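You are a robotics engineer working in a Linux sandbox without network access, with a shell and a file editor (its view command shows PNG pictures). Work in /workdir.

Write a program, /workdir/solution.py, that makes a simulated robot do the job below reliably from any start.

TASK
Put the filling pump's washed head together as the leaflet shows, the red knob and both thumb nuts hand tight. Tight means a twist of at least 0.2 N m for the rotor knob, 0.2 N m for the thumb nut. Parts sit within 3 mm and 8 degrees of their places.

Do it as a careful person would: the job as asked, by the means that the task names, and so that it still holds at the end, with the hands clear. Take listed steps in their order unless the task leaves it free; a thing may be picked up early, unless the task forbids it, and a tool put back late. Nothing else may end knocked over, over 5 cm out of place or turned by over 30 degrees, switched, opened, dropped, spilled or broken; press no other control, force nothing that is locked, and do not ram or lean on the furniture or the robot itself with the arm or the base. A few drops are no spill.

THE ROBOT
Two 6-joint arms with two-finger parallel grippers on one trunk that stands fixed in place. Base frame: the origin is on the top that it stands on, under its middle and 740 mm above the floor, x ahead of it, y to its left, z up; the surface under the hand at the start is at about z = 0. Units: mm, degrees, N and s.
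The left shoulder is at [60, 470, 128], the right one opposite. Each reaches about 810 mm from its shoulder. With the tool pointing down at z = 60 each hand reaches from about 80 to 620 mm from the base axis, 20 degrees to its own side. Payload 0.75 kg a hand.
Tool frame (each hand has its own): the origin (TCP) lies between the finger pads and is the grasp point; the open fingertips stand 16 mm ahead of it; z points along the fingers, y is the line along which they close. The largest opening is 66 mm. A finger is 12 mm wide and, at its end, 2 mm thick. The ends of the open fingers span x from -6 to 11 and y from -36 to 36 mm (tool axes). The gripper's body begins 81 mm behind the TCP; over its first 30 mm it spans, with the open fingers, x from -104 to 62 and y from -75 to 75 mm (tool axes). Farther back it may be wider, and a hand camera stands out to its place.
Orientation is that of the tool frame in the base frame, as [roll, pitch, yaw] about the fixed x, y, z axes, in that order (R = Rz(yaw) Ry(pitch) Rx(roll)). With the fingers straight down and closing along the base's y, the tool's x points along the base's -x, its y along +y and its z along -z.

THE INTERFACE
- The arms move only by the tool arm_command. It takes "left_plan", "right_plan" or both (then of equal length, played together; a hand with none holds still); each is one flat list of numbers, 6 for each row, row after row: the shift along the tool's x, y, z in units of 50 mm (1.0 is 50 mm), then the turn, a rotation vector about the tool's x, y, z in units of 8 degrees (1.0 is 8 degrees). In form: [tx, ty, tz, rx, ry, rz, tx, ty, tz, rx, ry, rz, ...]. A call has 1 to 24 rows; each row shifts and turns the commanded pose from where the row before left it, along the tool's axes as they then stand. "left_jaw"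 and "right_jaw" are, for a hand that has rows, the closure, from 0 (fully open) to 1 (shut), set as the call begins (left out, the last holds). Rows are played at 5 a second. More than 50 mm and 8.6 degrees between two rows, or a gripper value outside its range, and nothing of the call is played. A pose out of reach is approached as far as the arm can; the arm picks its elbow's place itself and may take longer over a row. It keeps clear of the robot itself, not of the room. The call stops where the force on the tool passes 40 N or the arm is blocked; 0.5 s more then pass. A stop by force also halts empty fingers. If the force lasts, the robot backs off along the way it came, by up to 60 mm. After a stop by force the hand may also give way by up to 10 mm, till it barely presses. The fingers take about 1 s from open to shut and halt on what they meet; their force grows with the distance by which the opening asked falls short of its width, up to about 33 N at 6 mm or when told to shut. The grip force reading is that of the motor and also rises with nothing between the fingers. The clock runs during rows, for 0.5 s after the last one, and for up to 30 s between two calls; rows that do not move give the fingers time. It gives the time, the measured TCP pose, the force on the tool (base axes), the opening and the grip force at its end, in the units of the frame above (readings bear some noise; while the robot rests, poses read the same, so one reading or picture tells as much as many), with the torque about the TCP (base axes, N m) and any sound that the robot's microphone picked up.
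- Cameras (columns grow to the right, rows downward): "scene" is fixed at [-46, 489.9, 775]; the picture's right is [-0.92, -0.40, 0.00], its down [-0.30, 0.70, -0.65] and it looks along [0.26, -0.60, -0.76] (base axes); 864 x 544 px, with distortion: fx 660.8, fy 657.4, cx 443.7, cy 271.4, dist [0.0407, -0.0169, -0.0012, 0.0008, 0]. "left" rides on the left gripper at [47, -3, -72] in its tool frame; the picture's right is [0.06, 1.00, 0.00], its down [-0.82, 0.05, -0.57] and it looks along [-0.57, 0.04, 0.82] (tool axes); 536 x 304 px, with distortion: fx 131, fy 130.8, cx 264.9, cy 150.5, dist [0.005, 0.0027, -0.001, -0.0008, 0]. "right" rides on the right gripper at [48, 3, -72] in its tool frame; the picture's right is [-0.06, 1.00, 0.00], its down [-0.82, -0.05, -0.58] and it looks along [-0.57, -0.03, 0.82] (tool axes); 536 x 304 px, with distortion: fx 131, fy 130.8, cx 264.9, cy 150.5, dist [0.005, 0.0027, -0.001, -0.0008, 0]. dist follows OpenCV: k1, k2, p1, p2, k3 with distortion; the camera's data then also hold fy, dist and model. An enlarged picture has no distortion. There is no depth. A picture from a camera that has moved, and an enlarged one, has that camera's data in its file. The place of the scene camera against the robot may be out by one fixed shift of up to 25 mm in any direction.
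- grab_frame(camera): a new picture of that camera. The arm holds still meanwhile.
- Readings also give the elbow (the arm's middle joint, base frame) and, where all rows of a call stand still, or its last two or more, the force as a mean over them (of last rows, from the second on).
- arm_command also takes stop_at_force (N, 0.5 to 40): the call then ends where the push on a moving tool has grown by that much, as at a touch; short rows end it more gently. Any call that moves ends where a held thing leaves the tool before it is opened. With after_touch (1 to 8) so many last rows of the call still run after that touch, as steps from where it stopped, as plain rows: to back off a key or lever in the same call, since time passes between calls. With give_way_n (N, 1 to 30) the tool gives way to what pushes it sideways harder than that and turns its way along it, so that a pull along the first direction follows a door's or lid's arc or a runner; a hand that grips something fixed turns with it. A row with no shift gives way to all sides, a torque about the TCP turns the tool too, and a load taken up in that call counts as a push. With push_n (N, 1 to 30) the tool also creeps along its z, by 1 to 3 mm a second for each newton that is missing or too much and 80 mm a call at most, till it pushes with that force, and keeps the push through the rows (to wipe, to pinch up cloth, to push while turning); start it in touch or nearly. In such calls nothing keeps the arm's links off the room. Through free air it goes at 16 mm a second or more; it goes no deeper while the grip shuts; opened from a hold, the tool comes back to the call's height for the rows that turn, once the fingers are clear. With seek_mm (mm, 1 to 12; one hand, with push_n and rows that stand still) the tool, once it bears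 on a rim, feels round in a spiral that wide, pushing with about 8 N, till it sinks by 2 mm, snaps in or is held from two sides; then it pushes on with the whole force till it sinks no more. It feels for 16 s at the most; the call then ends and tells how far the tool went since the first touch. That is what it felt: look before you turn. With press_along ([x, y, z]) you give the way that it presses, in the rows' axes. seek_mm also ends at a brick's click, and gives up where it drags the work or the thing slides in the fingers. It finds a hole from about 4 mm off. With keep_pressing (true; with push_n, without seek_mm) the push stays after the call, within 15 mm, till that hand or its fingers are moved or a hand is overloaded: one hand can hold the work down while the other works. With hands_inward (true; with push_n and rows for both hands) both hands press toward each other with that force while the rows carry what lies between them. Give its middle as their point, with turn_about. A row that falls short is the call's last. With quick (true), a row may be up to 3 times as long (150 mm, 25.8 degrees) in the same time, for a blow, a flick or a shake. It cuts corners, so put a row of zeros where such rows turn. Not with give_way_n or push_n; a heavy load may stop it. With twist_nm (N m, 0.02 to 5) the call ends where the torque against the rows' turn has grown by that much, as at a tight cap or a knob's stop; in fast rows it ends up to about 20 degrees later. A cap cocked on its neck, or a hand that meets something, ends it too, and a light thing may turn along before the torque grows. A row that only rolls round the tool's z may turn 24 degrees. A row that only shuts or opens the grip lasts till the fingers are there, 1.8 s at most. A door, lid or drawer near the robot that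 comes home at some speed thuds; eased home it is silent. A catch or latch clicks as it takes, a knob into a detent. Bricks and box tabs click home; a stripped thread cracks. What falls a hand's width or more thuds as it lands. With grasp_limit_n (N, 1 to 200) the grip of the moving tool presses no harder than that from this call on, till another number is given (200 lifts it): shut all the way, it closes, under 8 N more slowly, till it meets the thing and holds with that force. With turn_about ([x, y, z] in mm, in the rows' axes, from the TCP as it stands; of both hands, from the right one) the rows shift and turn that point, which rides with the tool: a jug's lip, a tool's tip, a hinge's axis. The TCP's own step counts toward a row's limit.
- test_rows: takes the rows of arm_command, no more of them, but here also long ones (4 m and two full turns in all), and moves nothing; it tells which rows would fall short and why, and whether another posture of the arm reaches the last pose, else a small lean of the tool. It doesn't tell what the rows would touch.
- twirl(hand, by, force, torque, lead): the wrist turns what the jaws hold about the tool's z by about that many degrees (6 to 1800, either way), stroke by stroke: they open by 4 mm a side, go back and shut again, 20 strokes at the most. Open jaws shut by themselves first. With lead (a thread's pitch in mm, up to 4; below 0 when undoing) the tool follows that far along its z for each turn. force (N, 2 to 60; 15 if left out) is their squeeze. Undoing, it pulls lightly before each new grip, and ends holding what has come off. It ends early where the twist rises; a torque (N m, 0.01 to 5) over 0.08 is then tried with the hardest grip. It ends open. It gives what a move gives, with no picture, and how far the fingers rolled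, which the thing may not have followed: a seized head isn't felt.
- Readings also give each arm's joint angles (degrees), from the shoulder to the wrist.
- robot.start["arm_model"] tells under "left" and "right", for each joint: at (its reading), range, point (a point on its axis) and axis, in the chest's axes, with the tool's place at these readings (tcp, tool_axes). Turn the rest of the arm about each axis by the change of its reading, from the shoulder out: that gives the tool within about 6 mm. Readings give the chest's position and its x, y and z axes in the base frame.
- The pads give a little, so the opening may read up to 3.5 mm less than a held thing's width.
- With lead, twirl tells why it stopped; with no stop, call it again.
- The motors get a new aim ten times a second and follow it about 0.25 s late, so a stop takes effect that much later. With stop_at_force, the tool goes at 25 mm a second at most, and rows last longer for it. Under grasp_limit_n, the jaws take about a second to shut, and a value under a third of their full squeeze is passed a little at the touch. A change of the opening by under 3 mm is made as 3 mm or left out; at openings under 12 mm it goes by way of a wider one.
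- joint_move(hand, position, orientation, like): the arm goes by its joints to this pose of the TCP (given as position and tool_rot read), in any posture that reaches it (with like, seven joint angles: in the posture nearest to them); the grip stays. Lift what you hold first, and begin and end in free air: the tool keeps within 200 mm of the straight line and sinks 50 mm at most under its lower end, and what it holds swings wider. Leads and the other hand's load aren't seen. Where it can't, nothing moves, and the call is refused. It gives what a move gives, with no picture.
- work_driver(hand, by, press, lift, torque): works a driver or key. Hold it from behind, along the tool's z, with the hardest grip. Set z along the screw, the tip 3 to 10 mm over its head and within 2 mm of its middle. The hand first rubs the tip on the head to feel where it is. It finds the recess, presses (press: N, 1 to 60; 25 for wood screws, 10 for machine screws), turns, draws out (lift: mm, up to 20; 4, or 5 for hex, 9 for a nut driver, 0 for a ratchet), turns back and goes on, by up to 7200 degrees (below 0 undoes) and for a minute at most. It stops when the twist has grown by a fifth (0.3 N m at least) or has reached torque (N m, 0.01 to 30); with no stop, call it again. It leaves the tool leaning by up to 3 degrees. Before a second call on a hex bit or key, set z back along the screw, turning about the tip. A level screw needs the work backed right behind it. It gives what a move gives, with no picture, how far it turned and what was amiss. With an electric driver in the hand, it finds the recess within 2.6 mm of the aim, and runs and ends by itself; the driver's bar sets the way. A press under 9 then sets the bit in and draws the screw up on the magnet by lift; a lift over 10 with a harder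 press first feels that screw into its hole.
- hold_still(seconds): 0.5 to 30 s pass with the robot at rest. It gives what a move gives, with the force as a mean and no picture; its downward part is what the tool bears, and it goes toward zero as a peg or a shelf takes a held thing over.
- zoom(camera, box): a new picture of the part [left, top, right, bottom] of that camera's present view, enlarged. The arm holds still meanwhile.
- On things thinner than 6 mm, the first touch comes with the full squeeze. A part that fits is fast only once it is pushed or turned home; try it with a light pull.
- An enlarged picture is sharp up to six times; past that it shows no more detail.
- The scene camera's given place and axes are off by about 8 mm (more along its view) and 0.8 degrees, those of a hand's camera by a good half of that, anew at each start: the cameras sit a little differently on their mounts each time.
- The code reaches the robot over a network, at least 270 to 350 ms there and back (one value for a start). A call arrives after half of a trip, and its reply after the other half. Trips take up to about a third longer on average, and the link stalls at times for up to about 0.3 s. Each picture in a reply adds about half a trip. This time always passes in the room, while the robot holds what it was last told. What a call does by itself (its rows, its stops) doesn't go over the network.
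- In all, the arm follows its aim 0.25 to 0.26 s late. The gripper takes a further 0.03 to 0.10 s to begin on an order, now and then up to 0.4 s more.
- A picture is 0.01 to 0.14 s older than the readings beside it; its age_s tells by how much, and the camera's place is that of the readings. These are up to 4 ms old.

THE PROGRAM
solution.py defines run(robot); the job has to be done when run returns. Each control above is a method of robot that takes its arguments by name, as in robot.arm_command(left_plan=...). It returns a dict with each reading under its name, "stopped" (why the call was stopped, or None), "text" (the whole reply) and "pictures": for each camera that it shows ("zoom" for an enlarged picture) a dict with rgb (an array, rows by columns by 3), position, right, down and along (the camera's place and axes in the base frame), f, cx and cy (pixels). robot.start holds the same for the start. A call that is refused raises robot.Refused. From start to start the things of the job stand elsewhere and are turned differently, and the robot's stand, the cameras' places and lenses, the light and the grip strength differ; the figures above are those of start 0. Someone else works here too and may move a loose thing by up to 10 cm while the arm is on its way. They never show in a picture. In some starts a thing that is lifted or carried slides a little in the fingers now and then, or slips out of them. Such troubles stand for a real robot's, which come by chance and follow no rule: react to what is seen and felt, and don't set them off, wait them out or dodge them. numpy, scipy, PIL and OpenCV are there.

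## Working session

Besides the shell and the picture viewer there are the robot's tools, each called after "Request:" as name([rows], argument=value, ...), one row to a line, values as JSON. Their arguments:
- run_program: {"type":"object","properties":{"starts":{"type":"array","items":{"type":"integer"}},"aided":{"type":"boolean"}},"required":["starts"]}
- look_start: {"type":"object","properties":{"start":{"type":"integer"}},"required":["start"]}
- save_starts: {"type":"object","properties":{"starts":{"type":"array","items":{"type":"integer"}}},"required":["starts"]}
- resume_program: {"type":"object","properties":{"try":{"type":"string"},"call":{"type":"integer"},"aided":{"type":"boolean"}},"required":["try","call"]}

Start 0 reads:
t: 0.0
left_position: [319.0, 271.0, 271.8]
left_tool_rot: [179.5, -0.5, 179.9]
left_contact_force: [-0.5, -0.2, -0.6]
left_torque: [0.0, 0.0, 0.02]
left_finger_gap: 66.0
left_grip_force: 0.1
left_joint angles: [37.6, -5.2, 0.0, 87.7, -0.1, 98.3, 37.5]
left_elbow: [85.0, 450.1, 432.0]
right_position: [284.2, -52.8, 269.6]
right_tool_rot: [-179.1, -0.5, -179.7]
right_contact_force: [-0.3, -0.2, 0.0]
right_torque: [0.02, 0.0, -0.01]
right_finger_gap: 66.0
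right_grip_force: 0.1
right_joint angles: [61.7, 28.8, 0.0, 40.3, 0.1, 111.9, 61.5]
right_elbow: [153.1, -296.9, 361.9]
chest position: [-0.2, 0.0, 128.0]
chest axes: [[1.0, 0.0004, 0.0], [-0.0004, 1.0, 0.0], [0.0, 0.0, 1.0]]
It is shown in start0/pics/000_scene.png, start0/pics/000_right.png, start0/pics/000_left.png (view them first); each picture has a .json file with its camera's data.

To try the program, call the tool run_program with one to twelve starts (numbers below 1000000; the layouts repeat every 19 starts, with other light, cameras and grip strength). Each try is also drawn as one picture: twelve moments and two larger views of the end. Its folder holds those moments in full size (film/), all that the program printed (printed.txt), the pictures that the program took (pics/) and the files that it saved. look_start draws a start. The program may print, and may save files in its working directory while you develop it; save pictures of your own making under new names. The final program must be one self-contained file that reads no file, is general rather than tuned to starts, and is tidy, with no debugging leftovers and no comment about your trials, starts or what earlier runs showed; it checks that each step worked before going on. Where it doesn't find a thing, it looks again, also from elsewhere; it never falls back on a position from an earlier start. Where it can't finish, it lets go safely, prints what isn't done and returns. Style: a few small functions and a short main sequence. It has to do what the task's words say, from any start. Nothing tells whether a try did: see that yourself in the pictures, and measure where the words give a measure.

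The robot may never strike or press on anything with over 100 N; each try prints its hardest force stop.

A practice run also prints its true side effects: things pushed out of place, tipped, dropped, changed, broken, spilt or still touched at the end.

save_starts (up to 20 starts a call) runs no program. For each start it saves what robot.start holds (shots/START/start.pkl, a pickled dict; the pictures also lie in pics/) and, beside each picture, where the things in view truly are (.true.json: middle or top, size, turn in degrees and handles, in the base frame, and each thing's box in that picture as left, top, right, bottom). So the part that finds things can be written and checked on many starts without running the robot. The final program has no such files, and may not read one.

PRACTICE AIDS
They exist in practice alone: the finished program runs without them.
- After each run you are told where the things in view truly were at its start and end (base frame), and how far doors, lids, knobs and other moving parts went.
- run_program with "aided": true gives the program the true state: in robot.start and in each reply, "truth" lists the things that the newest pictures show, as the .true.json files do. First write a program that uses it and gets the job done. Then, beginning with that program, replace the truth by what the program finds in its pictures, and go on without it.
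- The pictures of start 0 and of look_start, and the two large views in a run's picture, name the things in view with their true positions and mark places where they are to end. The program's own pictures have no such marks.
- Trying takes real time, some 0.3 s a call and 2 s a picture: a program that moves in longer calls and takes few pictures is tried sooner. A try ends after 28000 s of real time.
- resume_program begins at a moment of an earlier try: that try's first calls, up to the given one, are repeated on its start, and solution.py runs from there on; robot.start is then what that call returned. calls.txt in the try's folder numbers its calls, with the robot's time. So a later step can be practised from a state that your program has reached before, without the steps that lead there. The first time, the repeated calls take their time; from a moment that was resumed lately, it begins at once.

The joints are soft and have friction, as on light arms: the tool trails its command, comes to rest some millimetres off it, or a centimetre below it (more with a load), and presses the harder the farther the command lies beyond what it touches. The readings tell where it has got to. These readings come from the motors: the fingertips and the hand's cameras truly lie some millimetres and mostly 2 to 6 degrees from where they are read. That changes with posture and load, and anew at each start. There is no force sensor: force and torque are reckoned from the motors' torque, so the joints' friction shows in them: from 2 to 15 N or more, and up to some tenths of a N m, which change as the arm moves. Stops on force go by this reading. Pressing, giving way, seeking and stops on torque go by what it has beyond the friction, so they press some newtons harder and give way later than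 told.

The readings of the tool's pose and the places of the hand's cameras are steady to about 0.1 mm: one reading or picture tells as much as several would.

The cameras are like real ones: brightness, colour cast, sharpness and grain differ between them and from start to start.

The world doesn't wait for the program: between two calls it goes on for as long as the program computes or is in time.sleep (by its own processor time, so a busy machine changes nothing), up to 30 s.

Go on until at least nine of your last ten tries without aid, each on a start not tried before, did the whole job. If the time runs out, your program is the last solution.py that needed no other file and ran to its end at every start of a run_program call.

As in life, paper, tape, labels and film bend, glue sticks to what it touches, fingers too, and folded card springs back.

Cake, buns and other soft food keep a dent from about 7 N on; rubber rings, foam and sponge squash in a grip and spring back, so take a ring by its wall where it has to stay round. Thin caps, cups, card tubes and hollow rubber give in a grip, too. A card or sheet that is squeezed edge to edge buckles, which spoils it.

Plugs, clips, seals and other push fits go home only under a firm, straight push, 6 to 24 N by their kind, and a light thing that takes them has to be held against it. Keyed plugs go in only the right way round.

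```bash
cd /workdir; ls -laR . | head -50; cat start0/pics/*.json; nproc; free -g; python3 -c "import cv2, scipy, numpy; print(cv2.__version__, scipy.__version__, numpy.__version__)"
```

```text
.:
total 16
drwxr-xr-x  4 agent agent 4096 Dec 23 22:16 .
drwxr-xr-x 22 root  root  4096 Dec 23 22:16 ..
drwxr-xr-x  2 agent agent 4096 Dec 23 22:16 pics
drwxr-xr-x  3 agent agent 4096 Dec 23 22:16 start0

./pics:
total 8
drwxr-xr-x 2 agent agent 4096 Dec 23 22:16 .
drwxr-xr-x 4 agent agent 4096 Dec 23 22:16 ..

./start0:
total 12
drwxr-xr-x 3 agent agent 4096 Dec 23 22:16 .
drwxr-xr-x 4 agent agent 4096 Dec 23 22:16 ..
drwxr-xr-x 2 agent agent 4096 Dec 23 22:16 pics

./start0/pics:
total 1088
drwxr-xr-x 2 agent agent   4096 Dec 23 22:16 .
drwxr-xr-x 3 agent agent   4096 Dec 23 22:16 ..
-rw-r--r-- 1 agent agent    271 Jan  1  1970 000_left.json
-rw-r--r-- 1 agent agent 244076 Jan  1  1970 000_left.png
-rw-r--r-- 1 agent agent    273 Jan  1  1970 000_right.json
-rw-r--r-- 1 agent agent 217455 Jan  1  1970 000_right.png
-rw-r--r-- 1 agent agent    274 Jan  1  1970 000_scene.json
-rw-r--r-- 1 agent agent 625667 Jan  1  1970 000_scene.png
{"position": [272.9, 267.1, 343.3], "right": [-0.0577, 0.9983, 0.0102], "down": [0.8214, 0.0417, 0.5687], "along": [0.5673, 0.0412, -0.8225], "f": 131.0, "cx": 264.9, "cy": 150.5, "fy": 130.8, "dist": [0.005, 0.0027, -0.001, -0.0008, 0], "model": "radial", "age_s": 0.05}{"position": [238.1, -50.2, 340.8], "right": [0.0555, 0.9984, -0.0146], "down": [0.8213, -0.0373, 0.5692], "along": [0.5678, -0.0436, -0.822], "f": 131.0, "cx": 264.9, "cy": 150.5, "fy": 130.8, "dist": [0.005, 0.0027, -0.001, -0.0008, 0], "model": "radial", "age_s": 0.026}{"position": [-46.0, 489.9, 775.0], "right": [-0.9167, -0.3995, 0.0], "down": [-0.303, 0.6953, -0.6518], "along":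 [0.2604, -0.5975, -0.7584], "f": 660.8, "cx": 443.7, "cy": 271.4, "fy": 657.4, "dist": [0.0407, -0.0169, -0.0012, 0.0008, 0], "model": "radial", "age_s": 0.109}2
               total        used        free      shared  buff/cache   available
Mem:               3           0           3           0           0           3
Swap:              0           0           0
4.12.0 1.16.1 2.3.5
```

View /workdir/start0/pics/000_scene.png

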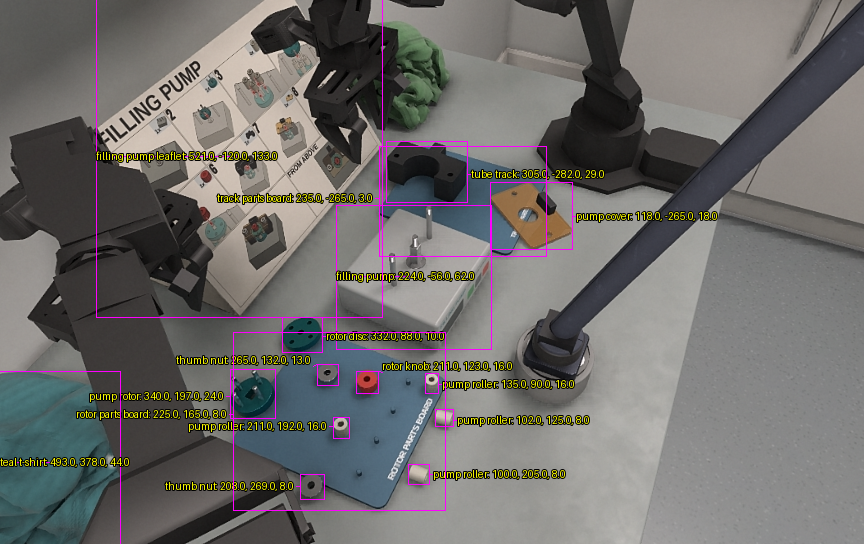

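View /workdir/start0/pics/000_right.png

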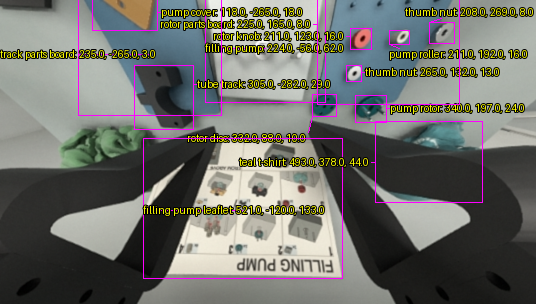

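View /workdir/start0/pics/000_left.png

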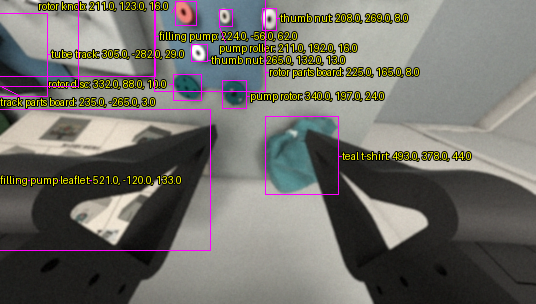

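Request:
save_starts(starts=[0,1,2,3,4,5,6,7,8,9,10,11,12,13,14,15,16,17,18])

```text
shots/0: start.pkl, pics/000_scene.true.json, pics/000_right.true.json, pics/000_left.true.json
shots/1: start.pkl, pics/000_scene.true.json, pics/000_right.true.json, pics/000_left.true.json
shots/2: start.pkl, pics/000_scene.true.json, pics/000_right.true.json, pics/000_left.true.json
shots/3: start.pkl, pics/000_scene.true.json, pics/000_right.true.json, pics/000_left.true.json
shots/4: start.pkl, pics/000_scene.true.json, pics/000_right.true.json, pics/000_left.true.json
shots/5: start.pkl, pics/000_scene.true.json, pics/000_right.true.json, pics/000_left.true.json
shots/6: start.pkl, pics/000_scene.true.json, pics/000_right.true.json, pics/000_left.true.json
shots/7: start.pkl, pics/000_scene.true.json, pics/000_right.true.json, pics/000_left.true.json
shots/8: start.pkl, pics/000_scene.true.json, pics/000_right.true.json, pics/000_left.true.json
shots/9: start.pkl, pics/000_scene.true.json, pics/000_right.true.json, pics/000_left.true.json
shots/10: start.pkl, pics/000_scene.true.json, pics/000_right.true.json, pics/000_left.true.json
shots/11: start.pkl, pics/000_scene.true.json, pics/000_right.true.json, pics/000_left.true.json
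shots/12: start.pkl, pics/000_scene.true.json, pics/000_right.true.json, pics/000_left.true.json
shots/13: start.pkl, pics/000_scene.true.json, pics/000_right.true.json, pics/000_left.true.json
shots/14: start.pkl, pics/000_scene.true.json, pics/000_right.true.json, pics/000_left.true.json
shots/15: start.pkl, pics/000_scene.true.json, pics/000_right.true.json, pics/000_left.true.json
shots/16: start.pkl, pics/000_scene.true.json, pics/000_right.true.json, pics/000_left.true.json
shots/17: start.pkl, pics/000_scene.true.json, pics/000_right.true.json, pics/000_left.true.json
shots/18: start.pkl, pics/000_scene.true.json, pics/000_right.true.json, pics/000_left.true.json
```

```bash
cd /workdir; cat > solution.py <<'EOF'
import numpy as np, cv2, pickle
def run(robot):
    print({k:v for k,v in robot.start.items() if k not in('pictures',)})
    print([m for m in dir(robot) if not m.startswith('_')])
    def z(cam,box,name):
        r=robot.zoom(camera=cam,box=box)
        p=r['pictures']['zoom']
        print(name,p['rgb'].shape,{k:v for k,v in p.items() if k!='rgb'}, r.keys())
        print(r['text'])
        cv2.imwrite(name+'.png',p['rgb'][:,:,::-1])
    z('right',[140,140,345,280],'leaf_r')
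    z('scene',[96,0,384,320],'leaf_s')
    z('scene',[330,190,500,350],'pump')
    z('scene',[380,130,580,260],'track')
    z('scene',[225,310,460,510],'rotor')
    z('scene',[225,310,345,420],'rotor2')
EOF
```

```text
(no output)
```

Request:
run_program(starts=[0], aided=true)

```text
start 0: the program ran to its end; ended at 4 s after 6 calls; force stops 0; side effects: none; picture: runs/002_start0/film.png
truly, at the start (base frame, mm): filling pump middle [224.0, -56.0, 62.0], turned -94.0 degrees; pump rotor middle [340.0, 197.0, 24.0], turned 84.0 degrees; pump roller middle [100.0, 205.0, 8.0], turned 92.0 degrees; pump roller middle [211.0, 192.0, 16.0], turned -113.0 degrees; pump roller middle [102.0, 125.0, 8.0], turned 98.0 degrees; pump roller middle [135.0, 90.0, 16.0], turned -170.0 degrees; rotor disc middle [332.0, 88.0, 10.0], turned 81.0 degrees; tube track middle [305.0, -282.0, 29.0], turned 176.0 degrees; pump cover middle [118.0, -265.0, 18.0], turned 144.0 degrees; rotor knob middle [211.0, 123.0, 16.0], turned -180.0 degrees; thumb nut middle [208.0, 269.0, 8.0], turned 119.0 degrees; thumb nut middle [265.0, 132.0, 13.0], turned 81.0 degrees; rotor parts board middle [225.0, 165.0, 8.0], turned -90.0 degrees; filling pump leaflet middle [521.0, -120.0, 133.0], turned -92.0 degrees; teal t-shirt middle [493.0, 378.0, 44.0], its own corners (two of the hem, then the upper outer ends) [[587.0, 386.0, 4.0], [482.0, 359.0, 2.0], [573.0, 507.0, 12.0], [562.0, 318.0, 1.0]], the middle of its top edge [383.0, 410.0, 5.0], 12% lying open; track parts board middle [235.0, -265.0, 3.0], turned -90.0 degrees
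truly, at the end (base frame, mm): filling pump middle [224.0, -56.0, 62.0], turned -94.0 degrees; pump rotor middle [340.0, 197.0, 24.0], turned 84.0 degrees; pump roller middle [100.0, 205.0, 8.0], turned 92.0 degrees; pump roller middle [211.0, 192.0, 16.0], turned -113.0 degrees; pump roller middle [102.0, 125.0, 8.0], turned 98.0 degrees; pump roller middle [135.0, 90.0, 16.0], turned -170.0 degrees; rotor disc middle [332.0, 88.0, 10.0], turned 81.0 degrees; tube track middle [305.0, -282.0, 29.0], turned 176.0 degrees; pump cover middle [118.0, -265.0, 18.0], turned 144.0 degrees; rotor knob middle [211.0, 123.0, 16.0], turned -180.0 degrees; thumb nut middle [208.0, 269.0, 8.0], turned 119.0 degrees; thumb nut middle [265.0, 132.0, 13.0], turned 81.0 degrees; rotor parts board middle [225.0, 165.0, 8.0], turned -90.0 degrees; filling pump leaflet middle [521.0, -120.0, 133.0], turned -92.0 degrees; teal t-shirt middle [493.0, 378.0, 44.0], its own corners (two of the hem, then the upper outer ends) [[587.0, 386.0, 4.0], [482.0, 359.0, 2.0], [573.0, 507.0, 12.0], [562.0, 318.0, 1.0]], the middle of its top edge [383.0, 410.0, 5.0], 12% lying open; track parts board middle [235.0, -265.0, 3.0], turned -90.0 degrees
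-1.0, -0.0041, 0.0086], [-0.0043, 0.9999, -0.0149], [-0.0085, -0.0149, -0.9999]]}}}
['Refused', 'start']
leaf_r (306, 536, 3) {'position': array([238.1, -50.3, 340.8]), 'right': array([ 0.0559,  0.9983, -0.0141]), 'down': array([ 0.8213, -0.0379,  0.5692]), 'along': array([ 0.5677, -0.0434, -0.8221]), 'f': 287.3, 'cx': 315.9, 'cy': 23.0, 'age_s': 0.042} dict_keys(['stopped', 'text', '2.19 times; it has an f, cx and cy of its own', 'truth', 'pictures'])
2.19 times; it has an f, cx and cy of its own
leaf_s (544, 864, 3) {'position': array([-46. , 489.9, 775. ]), 'right': array([-0.9167, -0.3995,  0.    ]), 'down': array([-0.303 ,  0.6953, -0.6518]), 'along': array([ 0.2604, -0.5975, -0.7584]), 'f': 1125.1, 'cx': 751.4, 'cy': 460.7, 'age_s': 0.105} dict_keys(['stopped', 'text', '1.70 times; it has an f, cx and cy of its own', 'truth', 'pictures'])
1.70 times; it has an f, cx and cy of its own
pump (544, 864, 3) {'position': array([-46. , 489.9, 775. ]), 'right': array([-0.9167, -0.3995,  0.    ]), 'down': array([-0.303 ,  0.6953, -0.6518]), 'along': array([ 0.2604, -0.5975, -0.7584]), 'f': 2236.0, 'cx': 528.9, 'cy': 276.5, 'age_s': 0.065} dict_keys(['stopped', 'text', '3.38 times; it has an f, cx and cy of its own', 'truth', 'pictures'])
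3.38 times; it has an f, cx and cy of its own
track (544, 864, 3) {'position': array([-46. , 489.9, 775. ]), 'right': array([-0.9167, -0.3995,  0.    ]), 'down': array([-0.303 ,  0.6953, -0.6518]), 'along': array([ 0.2604, -0.5975, -0.7584]), 'f': 2757.5, 'cx': 280.9, 'cy': 591.3, 'age_s': 0.103} dict_keys(['stopped', 'text', '4.17 times; it has an f, cx and cy of its own', 'truth', 'pictures'])
4.17 times; it has an f, cx and cy of its own
rotor (544, 864, 3) {'position': array([-46. , 489.9, 775. ]), 'right': array([-0.9167, -0.3995,  0.    ]), 'down': array([-0.303 ,  0.6953, -0.6518]), 'along': array([ 0.2604, -0.5975, -0.7584]), 'f': 1795.9, 'cx': 706.0, 'cy': -105.4, 'age_s': 0.11} dict_keys(['stopped', 'text', '2.72 times; it has an f, cx and cy of its own', 'truth', 'pictures'])
2.72 times; it has an f, cx and cy of its own
rotor2 (544, 864, 3) {'position': array([-46. , 489.9, 775. ]), 'right': array([-0.9167, -0.3995,  0.    ]), 'down': array([-0.303 ,  0.6953, -0.6518]), 'along': array([ 0.2604, -0.5975, -0.7584]), 'f': 3257.9, 'cx': 1212.2, 'cy': -191.1, 'age_s': 0.09} dict_keys(['stopped', 'text', '4.93 times; it has an f, cx and cy of its own', 'truth', 'pictures'])
4.93 times; it has an f, cx and cy of its own
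```

```bash
cd /workdir; ls -R runs | head -60; cat runs/002_start0/printed.txt | head -c 9000; echo; cat shots/0/pics/000_scene.true.json
```

```text
runs:
002_start0

runs/002_start0:
calls.txt
film
film.png
leaf_r.png
leaf_s.png
pics
printed.txt
pump.png
rotor.png
rotor2.png
solution.py
track.png

runs/002_start0/film:
00_0s.png
01_0s.png
02_0s.png
03_0s.png
04_0s.png
05_0s.png
06_4s.png
07_4s.png
08_4s.png
09_4s.png
10_4s.png
11_4s.png

runs/002_start0/pics:
000_left.json
000_left.png
000_right.json
000_right.png
000_scene.json
000_scene.png
001_zoom.json
001_zoom.png
002_zoom.json
002_zoom.png
003_zoom.json
003_zoom.png
004_zoom.json
004_zoom.png
005_zoom.json
005_zoom.png
006_zoom.json
006_zoom.png
{'stopped': None, 'text': 't: 0.0\nleft_position: [319.0, 271.0, 271.8]\nleft_tool_rot: [179.5, -0.5, 179.9]\nleft_contact_force: [-0.5, -0.2, -0.6]\nleft_torque: [0.0, 0.0, 0.02]\nleft_finger_gap: 66.0\nleft_grip_force: 0.1\nleft_joint angles: [37.6, -5.2, 0.0, 87.7, -0.1, 98.3, 37.5]\nleft_elbow: [85.0, 450.1, 432.0]\nright_position: [284.2, -52.8, 269.6]\nright_tool_rot: [-179.1, -0.5, -179.7]\nright_contact_force: [-0.3, -0.2, 0.0]\nright_torque: [0.02, 0.0, -0.01]\nright_finger_gap: 66.0\nright_grip_force: 0.1\nright_joint angles: [61.7, 28.8, 0.0, 40.3, 0.1, 111.9, 61.5]\nright_elbow: [153.1, -296.9, 361.9]\nchest position: [-0.2, 0.0, 128.0]\nchest axes: [[1.0, 0.0004, 0.0], [-0.0004, 1.0, 0.0], [0.0, 0.0, 1.0]]', 't': 0.0, 'left_position': [319.0, 271.0, 271.8], 'left_tool_rot': [179.5, -0.5, 179.9], 'left_contact_force': [-0.5, -0.2, -0.6], 'left_torque': [0.0, 0.0, 0.02], 'left_finger_gap': 66.0, 'left_grip_force': 0.1, 'left_joint angles': [37.6, -5.2, 0.0, 87.7, -0.1, 98.3, 37.5], 'left_elbow': [85.0, 450.1, 432.0], 'right_position': [284.2, -52.8, 269.6],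 'right_tool_rot': [-179.1, -0.5, -179.7], 'right_contact_force': [-0.3, -0.2, 0.0], 'right_torque': [0.02, 0.0, -0.01], 'right_finger_gap': 66.0, 'right_grip_force': 0.1, 'right_joint angles': [61.7, 28.8, 0.0, 40.3, 0.1, 111.9, 61.5], 'right_elbow': [153.1, -296.9, 361.9], 'chest position': [-0.2, 0.0, 128.0], 'chest axes': [[1.0, 0.0004, 0.0], [-0.0004, 1.0, 0.0], [0.0, 0.0, 1.0]], 'truth': [{'name': 'filling pump', 'centre': [224.0, -56.0, 62.0], 'size': [170.0, 160.0, 124.0], 'yaw': -94.0, 'tilt': 0, 'foot_top_z': [0.0, 124.0]}, {'name': 'pump rotor', 'centre': [340.0, 197.0, 24.0], 'size': [54.0, 54.0, 39.0], 'yaw': 84.0, 'tilt': 10, 'foot_top_z': [0.0, 49.0]}, {'name': 'pump roller', 'centre': [100.0, 205.0, 8.0], 'size': [17.0, 17.0, 20.0], 'yaw': 92.0, 'tilt': 90, 'foot_top_z': [-3.0, 19.0]}, {'name': 'pump roller', 'centre': [211.0, 192.0, 16.0], 'size': [17.0, 17.0, 20.0], 'yaw': -113.0, 'tilt': 0, 'foot_top_z': [6.0, 26.0]}, {'name': 'pump roller', 'centre': [102.0, 125.0, 8.0], 'size': [17.0, 17.0, 20.0], 'yaw': 98.0, 'tilt': 90, 'foot_top_z': [-3.0, 19.0]}, {'name': 'pump roller', 'centre': [135.0, 90.0, 16.0], 'size': [17.0, 17.0, 20.0], 'yaw': -170.0, 'tilt': 0, 'foot_top_z': [6.0, 26.0]}, {'name': 'rotor disc', 'centre': [332.0, 88.0, 10.0], 'size': [54.0, 53.0, 9.0], 'yaw': 81.0, 'tilt': 12, 'foot_top_z': [-1.0, 21.0]}, {'name': 'tube track', 'centre': [305.0, -282.0, 29.0], 'size': [124.0, 78.0, 46.0], 'yaw': 176.0, 'tilt': 0, 'foot_top_z': [6.0, 52.0]}, {'name': 'pump cover', 'centre': [118.0, -265.0, 18.0], 'size': [124.0, 82.0, 25.0], 'yaw': 144.0, 'tilt': 5, 'foot_top_z': [0.0, 37.0]}, {'name': 'rotor knob', 'centre': [211.0, 123.0, 16.0], 'size': [26.0, 26.0, 20.0], 'yaw': -180.0, 'tilt': 0, 'foot_top_z': [6.0, 26.0]}, {'name': 'thumb nut', 'centre':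 [208.0, 269.0, 8.0], 'size': [26.0, 26.0, 14.0], 'yaw': 119.0, 'tilt': 7, 'foot_top_z': [-1.0, 17.0]}, {'name': 'thumb nut', 'centre': [265.0, 132.0, 13.0], 'size': [26.0, 26.0, 14.0], 'yaw': 81.0, 'tilt': 0, 'foot_top_z': [6.0, 20.0]}, {'name': 'rotor parts board', 'centre': [225.0, 165.0, 8.0], 'size': [190.0, 210.0, 16.0], 'yaw': -90.0, 'tilt': 0, 'foot_top_z': [0.0, 16.0]}, {'name': 'filling pump leaflet', 'centre': [521.0, -120.0, 133.0], 'size': [420.0, 193.0, 265.0], 'yaw': -92.0, 'tilt': 0, 'foot_top_z': [0.0, 265.0]}, {'name': 'teal t-shirt', 'centre': [493.0, 378.0, 44.0], 'corners': [[408.0, 479.0, 2.0], [430.0, 302.0, 61.0], [583.0, 307.0, 3.0], [557.0, 525.0, 7.0]], 'top_z': 144.0, 'own_corners': [[587.0, 386.0, 4.0], [482.0, 359.0, 2.0], [573.0, 507.0, 12.0], [562.0, 318.0, 1.0]], 'lies_open': 0.12, 'neck': [383.0, 410.0, 5.0]}, {'name': 'track parts board', 'centre': [235.0, -265.0, 3.0], 'size': [190.0, 230.0, 6.0], 'yaw': -90.0, 'tilt': 0, 'foot_top_z': [0.0, 6.0]}], 'arm_model': {'left': {'at': [37.61, -5.21, 0.0, 87.68, -0.07, 98.32, 37.45], 'range': [[-175.0, 175.0], [-104.0, 70.0], [0.0, 0.0], [2.0, 178.0], [-175.0, 175.0], [-105.0, 126.0], [-175.0, 175.0]], 'point': [[60.0, 470.0, -48.0], [60.0, 470.0, 0.0], [60.0, 470.0, 0.0], [85.4, 450.4, 304.2], [242.5, 329.4, 330.4], [321.0, 268.9, 343.5], [319.9, 269.9, 238.8]], 'axis': [[0.0, 0.0, -1.0], [0.6103, 0.7921, 0.0], [0.0, 0.0, 0.0], [0.6103, 0.7921, 0.0], [-0.7853, 0.6051, -0.131], [0.6102, 0.7922, 0.0012], [0.0102, -0.0094, 0.9999]], 'slides': [False, False, False, False, False, False, False], 'tcp': [319.0, 270.8, 143.8], 'tool_axes': [[-1.0, 0.0018, 0.0094], [0.0019, 1.0, 0.0093], [-0.0094, 0.0094, -0.9999]]}, 'right': {'at': [61.74, 28.78, 0.0, 40.34, 0.07, 111.89, 61.47], 'range': [[-175.0, 175.0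], [-104.0, 70.0], [0.0, 0.0], [2.0, 178.0], [-175.0, 175.0], [-105.0, 126.0], [-175.0, 175.0]], 'point': [[60.0, -470.0, -48.0], [60.0, -470.0, 0.0], [60.0, -470.0, 0.0], [153.1, -296.8, 234.3], [241.6, -132.2, 305.6], [285.8, -49.9, 341.2], [284.9, -51.5, 236.5]], 'axis': [[0.0, 0.0, 1.0], [-0.8808, 0.4735, 0.0], [0.0, 0.0, 0.0], [-0.8808, 0.4735, 0.0], [0.4425, 0.8229, 0.3564], [-0.881, 0.4732, 0.0011], [-0.0093, -0.0149, -0.9998]], 'slides': [False, False, False, False, False, False, False], 'tcp': [284.1, -52.9, 141.5], 'tool_axes': [[-1.0, -0.0041, 0.0086], [-0.0043, 0.9999, -0.0149], [-0.0085, -0.0149, -0.9999]]}}}
['Refused', 'start']
leaf_r (306, 536, 3) {'position': array([238.1, -50.3, 340.8]), 'right': array([ 0.0559,  0.9983, -0.0141]), 'down': array([ 0.8213, -0.0379,  0.5692]), 'along': array([ 0.5677, -0.0434, -0.8221]), 'f': 287.3, 'cx': 315.9, 'cy': 23.0, 'age_s': 0.042} dict_keys(['stopped', 'text', '2.19 times; it has an f, cx and cy of its own', 'truth', 'pictures'])
2.19 times; it has an f, cx and cy of its own
leaf_s (544, 864, 3) {'position': array([-46. , 489.9, 775. ]), 'right': array([-0.9167, -0.3995,  0.    ]), 'down': array([-0.303 ,  0.6953, -0.6518]), 'along': array([ 0.2604, -0.5975, -0.7584]), 'f': 1125.1, 'cx': 751.4, 'cy': 460.7, 'age_s': 0.105} dict_keys(['stopped', 'text', '1.70 times; it has an f, cx and cy of its own', 'truth', 'pictures'])
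1.70 times; it has an f, cx and cy of its own
pump (544, 864, 3) {'position': array([-46. , 489.9, 775. ]), 'right': array([-0.9167, -0.3995,  0.    ]), 'down': array([-0.303 ,  0.6953, -0.6518]), 'along': array([ 0.2604, -0.5975, -0.7584]), 'f': 2236.0, 'cx': 528.9, 'cy': 276.5, 'age_s': 0.065} dict_keys(['stopped', 'text', '3.38 times; it has an f, cx and cy of its own', 'truth', 'pictures'])
3.38 times; it has an f, cx and cy of its own
track (544, 864, 3) {'position': array([-46. , 489.9, 775. ]), 'right': array([-0.9167, -0.3995,  0.    ]), 'down': array([-0.303 ,  0.6953, -0.6518]), 'along': array([ 0.2604, -0.5975, -0.7584]), 'f': 2757.5, 'cx': 280.9, 'cy': 591.3, 'age_s': 0.103} dict_keys(['stopped', 'text', '4.17 times; it has an f, cx and cy of its own', 'truth', 'pictures'])
4.17 times; it has an f, cx and cy of its own
rotor (544, 864, 3) {'position': array([-46. , 489.9, 775. ]), 'right': array([-0.9167, -0.3995,  0.    ]), 'down': array([-0.303 ,  0.6953, -0.6518]), 'along': array([ 0.2604, -0.5975, -0.7584]), 'f': 1795.9, 'cx': 706.0, 'cy': -105.4, 'age_s': 0.11} dict_keys(['stopped', 'text', '2.72 times; it has an f, cx and cy of its own', 'truth', 'pictures'])
2.72 times; it has an f, cx and cy of its own
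rotor2 (544, 864, 3) {'position': array([-46. , 489.9, 775. ]), 'right': array([-0.9167, -0.3995,  0.    ]), 'down': array([-0.303 ,  0.6953, -0.6518]), 'along': array([ 0.2604, -0.5975, -0.7584]), 'f': 3257.9, 'cx': 1212.2, 'cy': -191.1, 'age_s': 0.09} dict_keys(['stopped', 'text', '4.93 times; it has an f, cx and cy of its own', 'truth', 'pictures'])
4.93 times; it has an f, cx and cy of its own

{"time_s": 0.0, "things": [{"name": "filling pump", "centre": [224.0, -56.0, 62.0], "size": [170.0, 160.0, 124.0], "yaw": -94.0, "tilt": 0, "foot_top_z": [0.0, 124.0], "box": [336, 205, 491, 349]}, {"name": "pump rotor", "centre": [340.0, 197.0, 24.0], "size": [54.0, 54.0, 39.0], "yaw": 84.0, "tilt": 10, "foot_top_z": [0.0, 49.0], "box": [230, 369, 275, 418]}, {"name": "pump roller", "centre": [100.0, 205.0, 8.0], "size": [17.0, 17.0, 20.0], "yaw": 92.0, "tilt": 90, "foot_top_z": [-3.0, 19.0], "box": [408, 464, 429, 484]}, {"name": "pump roller", "centre": [211.0, 192.0, 16.0], "size": [17.0, 17.0, 20.0], "yaw": -113.0, "tilt": 0, "foot_top_z": [6.0, 26.0], "box": [333, 417, 349, 438]}, {"name": "pump roller", "centre": [102.0, 125.0, 8.0], "size": [17.0, 17.0, 20.0], "yaw": 98.0, "tilt": 90, "foot_top_z": [-3.0, 19.0], "box": [435, 409, 453, 426]}, {"name": "pump roller", "centre": [135.0, 90.0, 16.0], "size": [17.0, 17.0, 20.0], "yaw": -170.0, "tilt": 0, "foot_top_z": [6.0, 26.0], "box": [425, 373, 438, 393]}, {"name": "rotor disc", "centre": [332.0, 88.0, 10.0], "size": [54.0, 53.0, 9.0], "yaw": 81.0, "tilt": 12, "foot_top_z": [-1.0, 21.0], "box": [282, 317, 322, 352]}, {"name": "tube track", "centre": [305.0, -282.0, 29.0], "size": [124.0, 78.0, 46.0], "yaw": 176.0, "tilt": 0, "foot_top_z": [6.0, 52.0], "box": [386, 141, 467, 202]}, {"name": "pump cover", "centre": [118.0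, -265.0, 18.0], "size": [124.0, 82.0, 25.0], "yaw": 144.0, "tilt": 5, "foot_top_z": [0.0, 37.0], "box": [490, 182, 572, 249]}, {"name": "rotor knob", "centre": [211.0, 123.0, 16.0], "size": [26.0, 26.0, 20.0], "yaw": -180.0, "tilt": 0, "foot_top_z": [6.0, 26.0], "box": [356, 371, 378, 393]}, {"name": "thumb nut", "centre": [208.0, 269.0, 8.0], "size": [26.0, 26.0, 14.0], "yaw": 119.0, "tilt": 7, "foot_top_z": [-1.0, 17.0], "box": [300, 474, 324, 499]}, {"name": "thumb nut", "centre": [265.0, 132.0, 13.0], "size": [26.0, 26.0, 14.0], "yaw": 81.0, "tilt": 0, "foot_top_z": [6.0, 20.0], "box": [317, 364, 338, 385]}, {"name": "rotor parts board", "centre": [225.0, 165.0, 8.0], "size": [190.0, 210.0, 16.0], "yaw": -90.0, "tilt": 0, "foot_top_z": [0.0, 16.0], "box": [233, 332, 445, 510]}, {"name": "filling pump leaflet", "centre": [521.0, -120.0, 133.0], "size": [420.0, 193.0, 265.0], "yaw": -92.0, "tilt": 0, "foot_top_z": [0.0, 265.0], "box": [96, -10, 382, 317]}, {"name": "teal t-shirt", "centre": [493.0, 378.0, 44.0], "corners": [[408.0, 479.0, 2.0], [430.0, 302.0, 61.0], [583.0, 307.0, 3.0], [557.0, 525.0, 7.0]], "top_z": 144.0, "own_corners": [[587.0, 386.0, 4.0], [482.0, 359.0, 2.0], [573.0, 507.0, 12.0], [562.0, 318.0, 1.0]], "lies_open": 0.12, "neck": [383.0, 410.0, 5.0], "box": [-5, 371, 120, 552]}, {"name": "track parts board", "centre": [235.0, -265.0, 3.0], "size": [190.0, 230.0, 6.0], "yaw": -90.0, "tilt": 0, "foot_top_z": [0.0, 6.0], "box": [379, 146, 546, 256]}]}
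```

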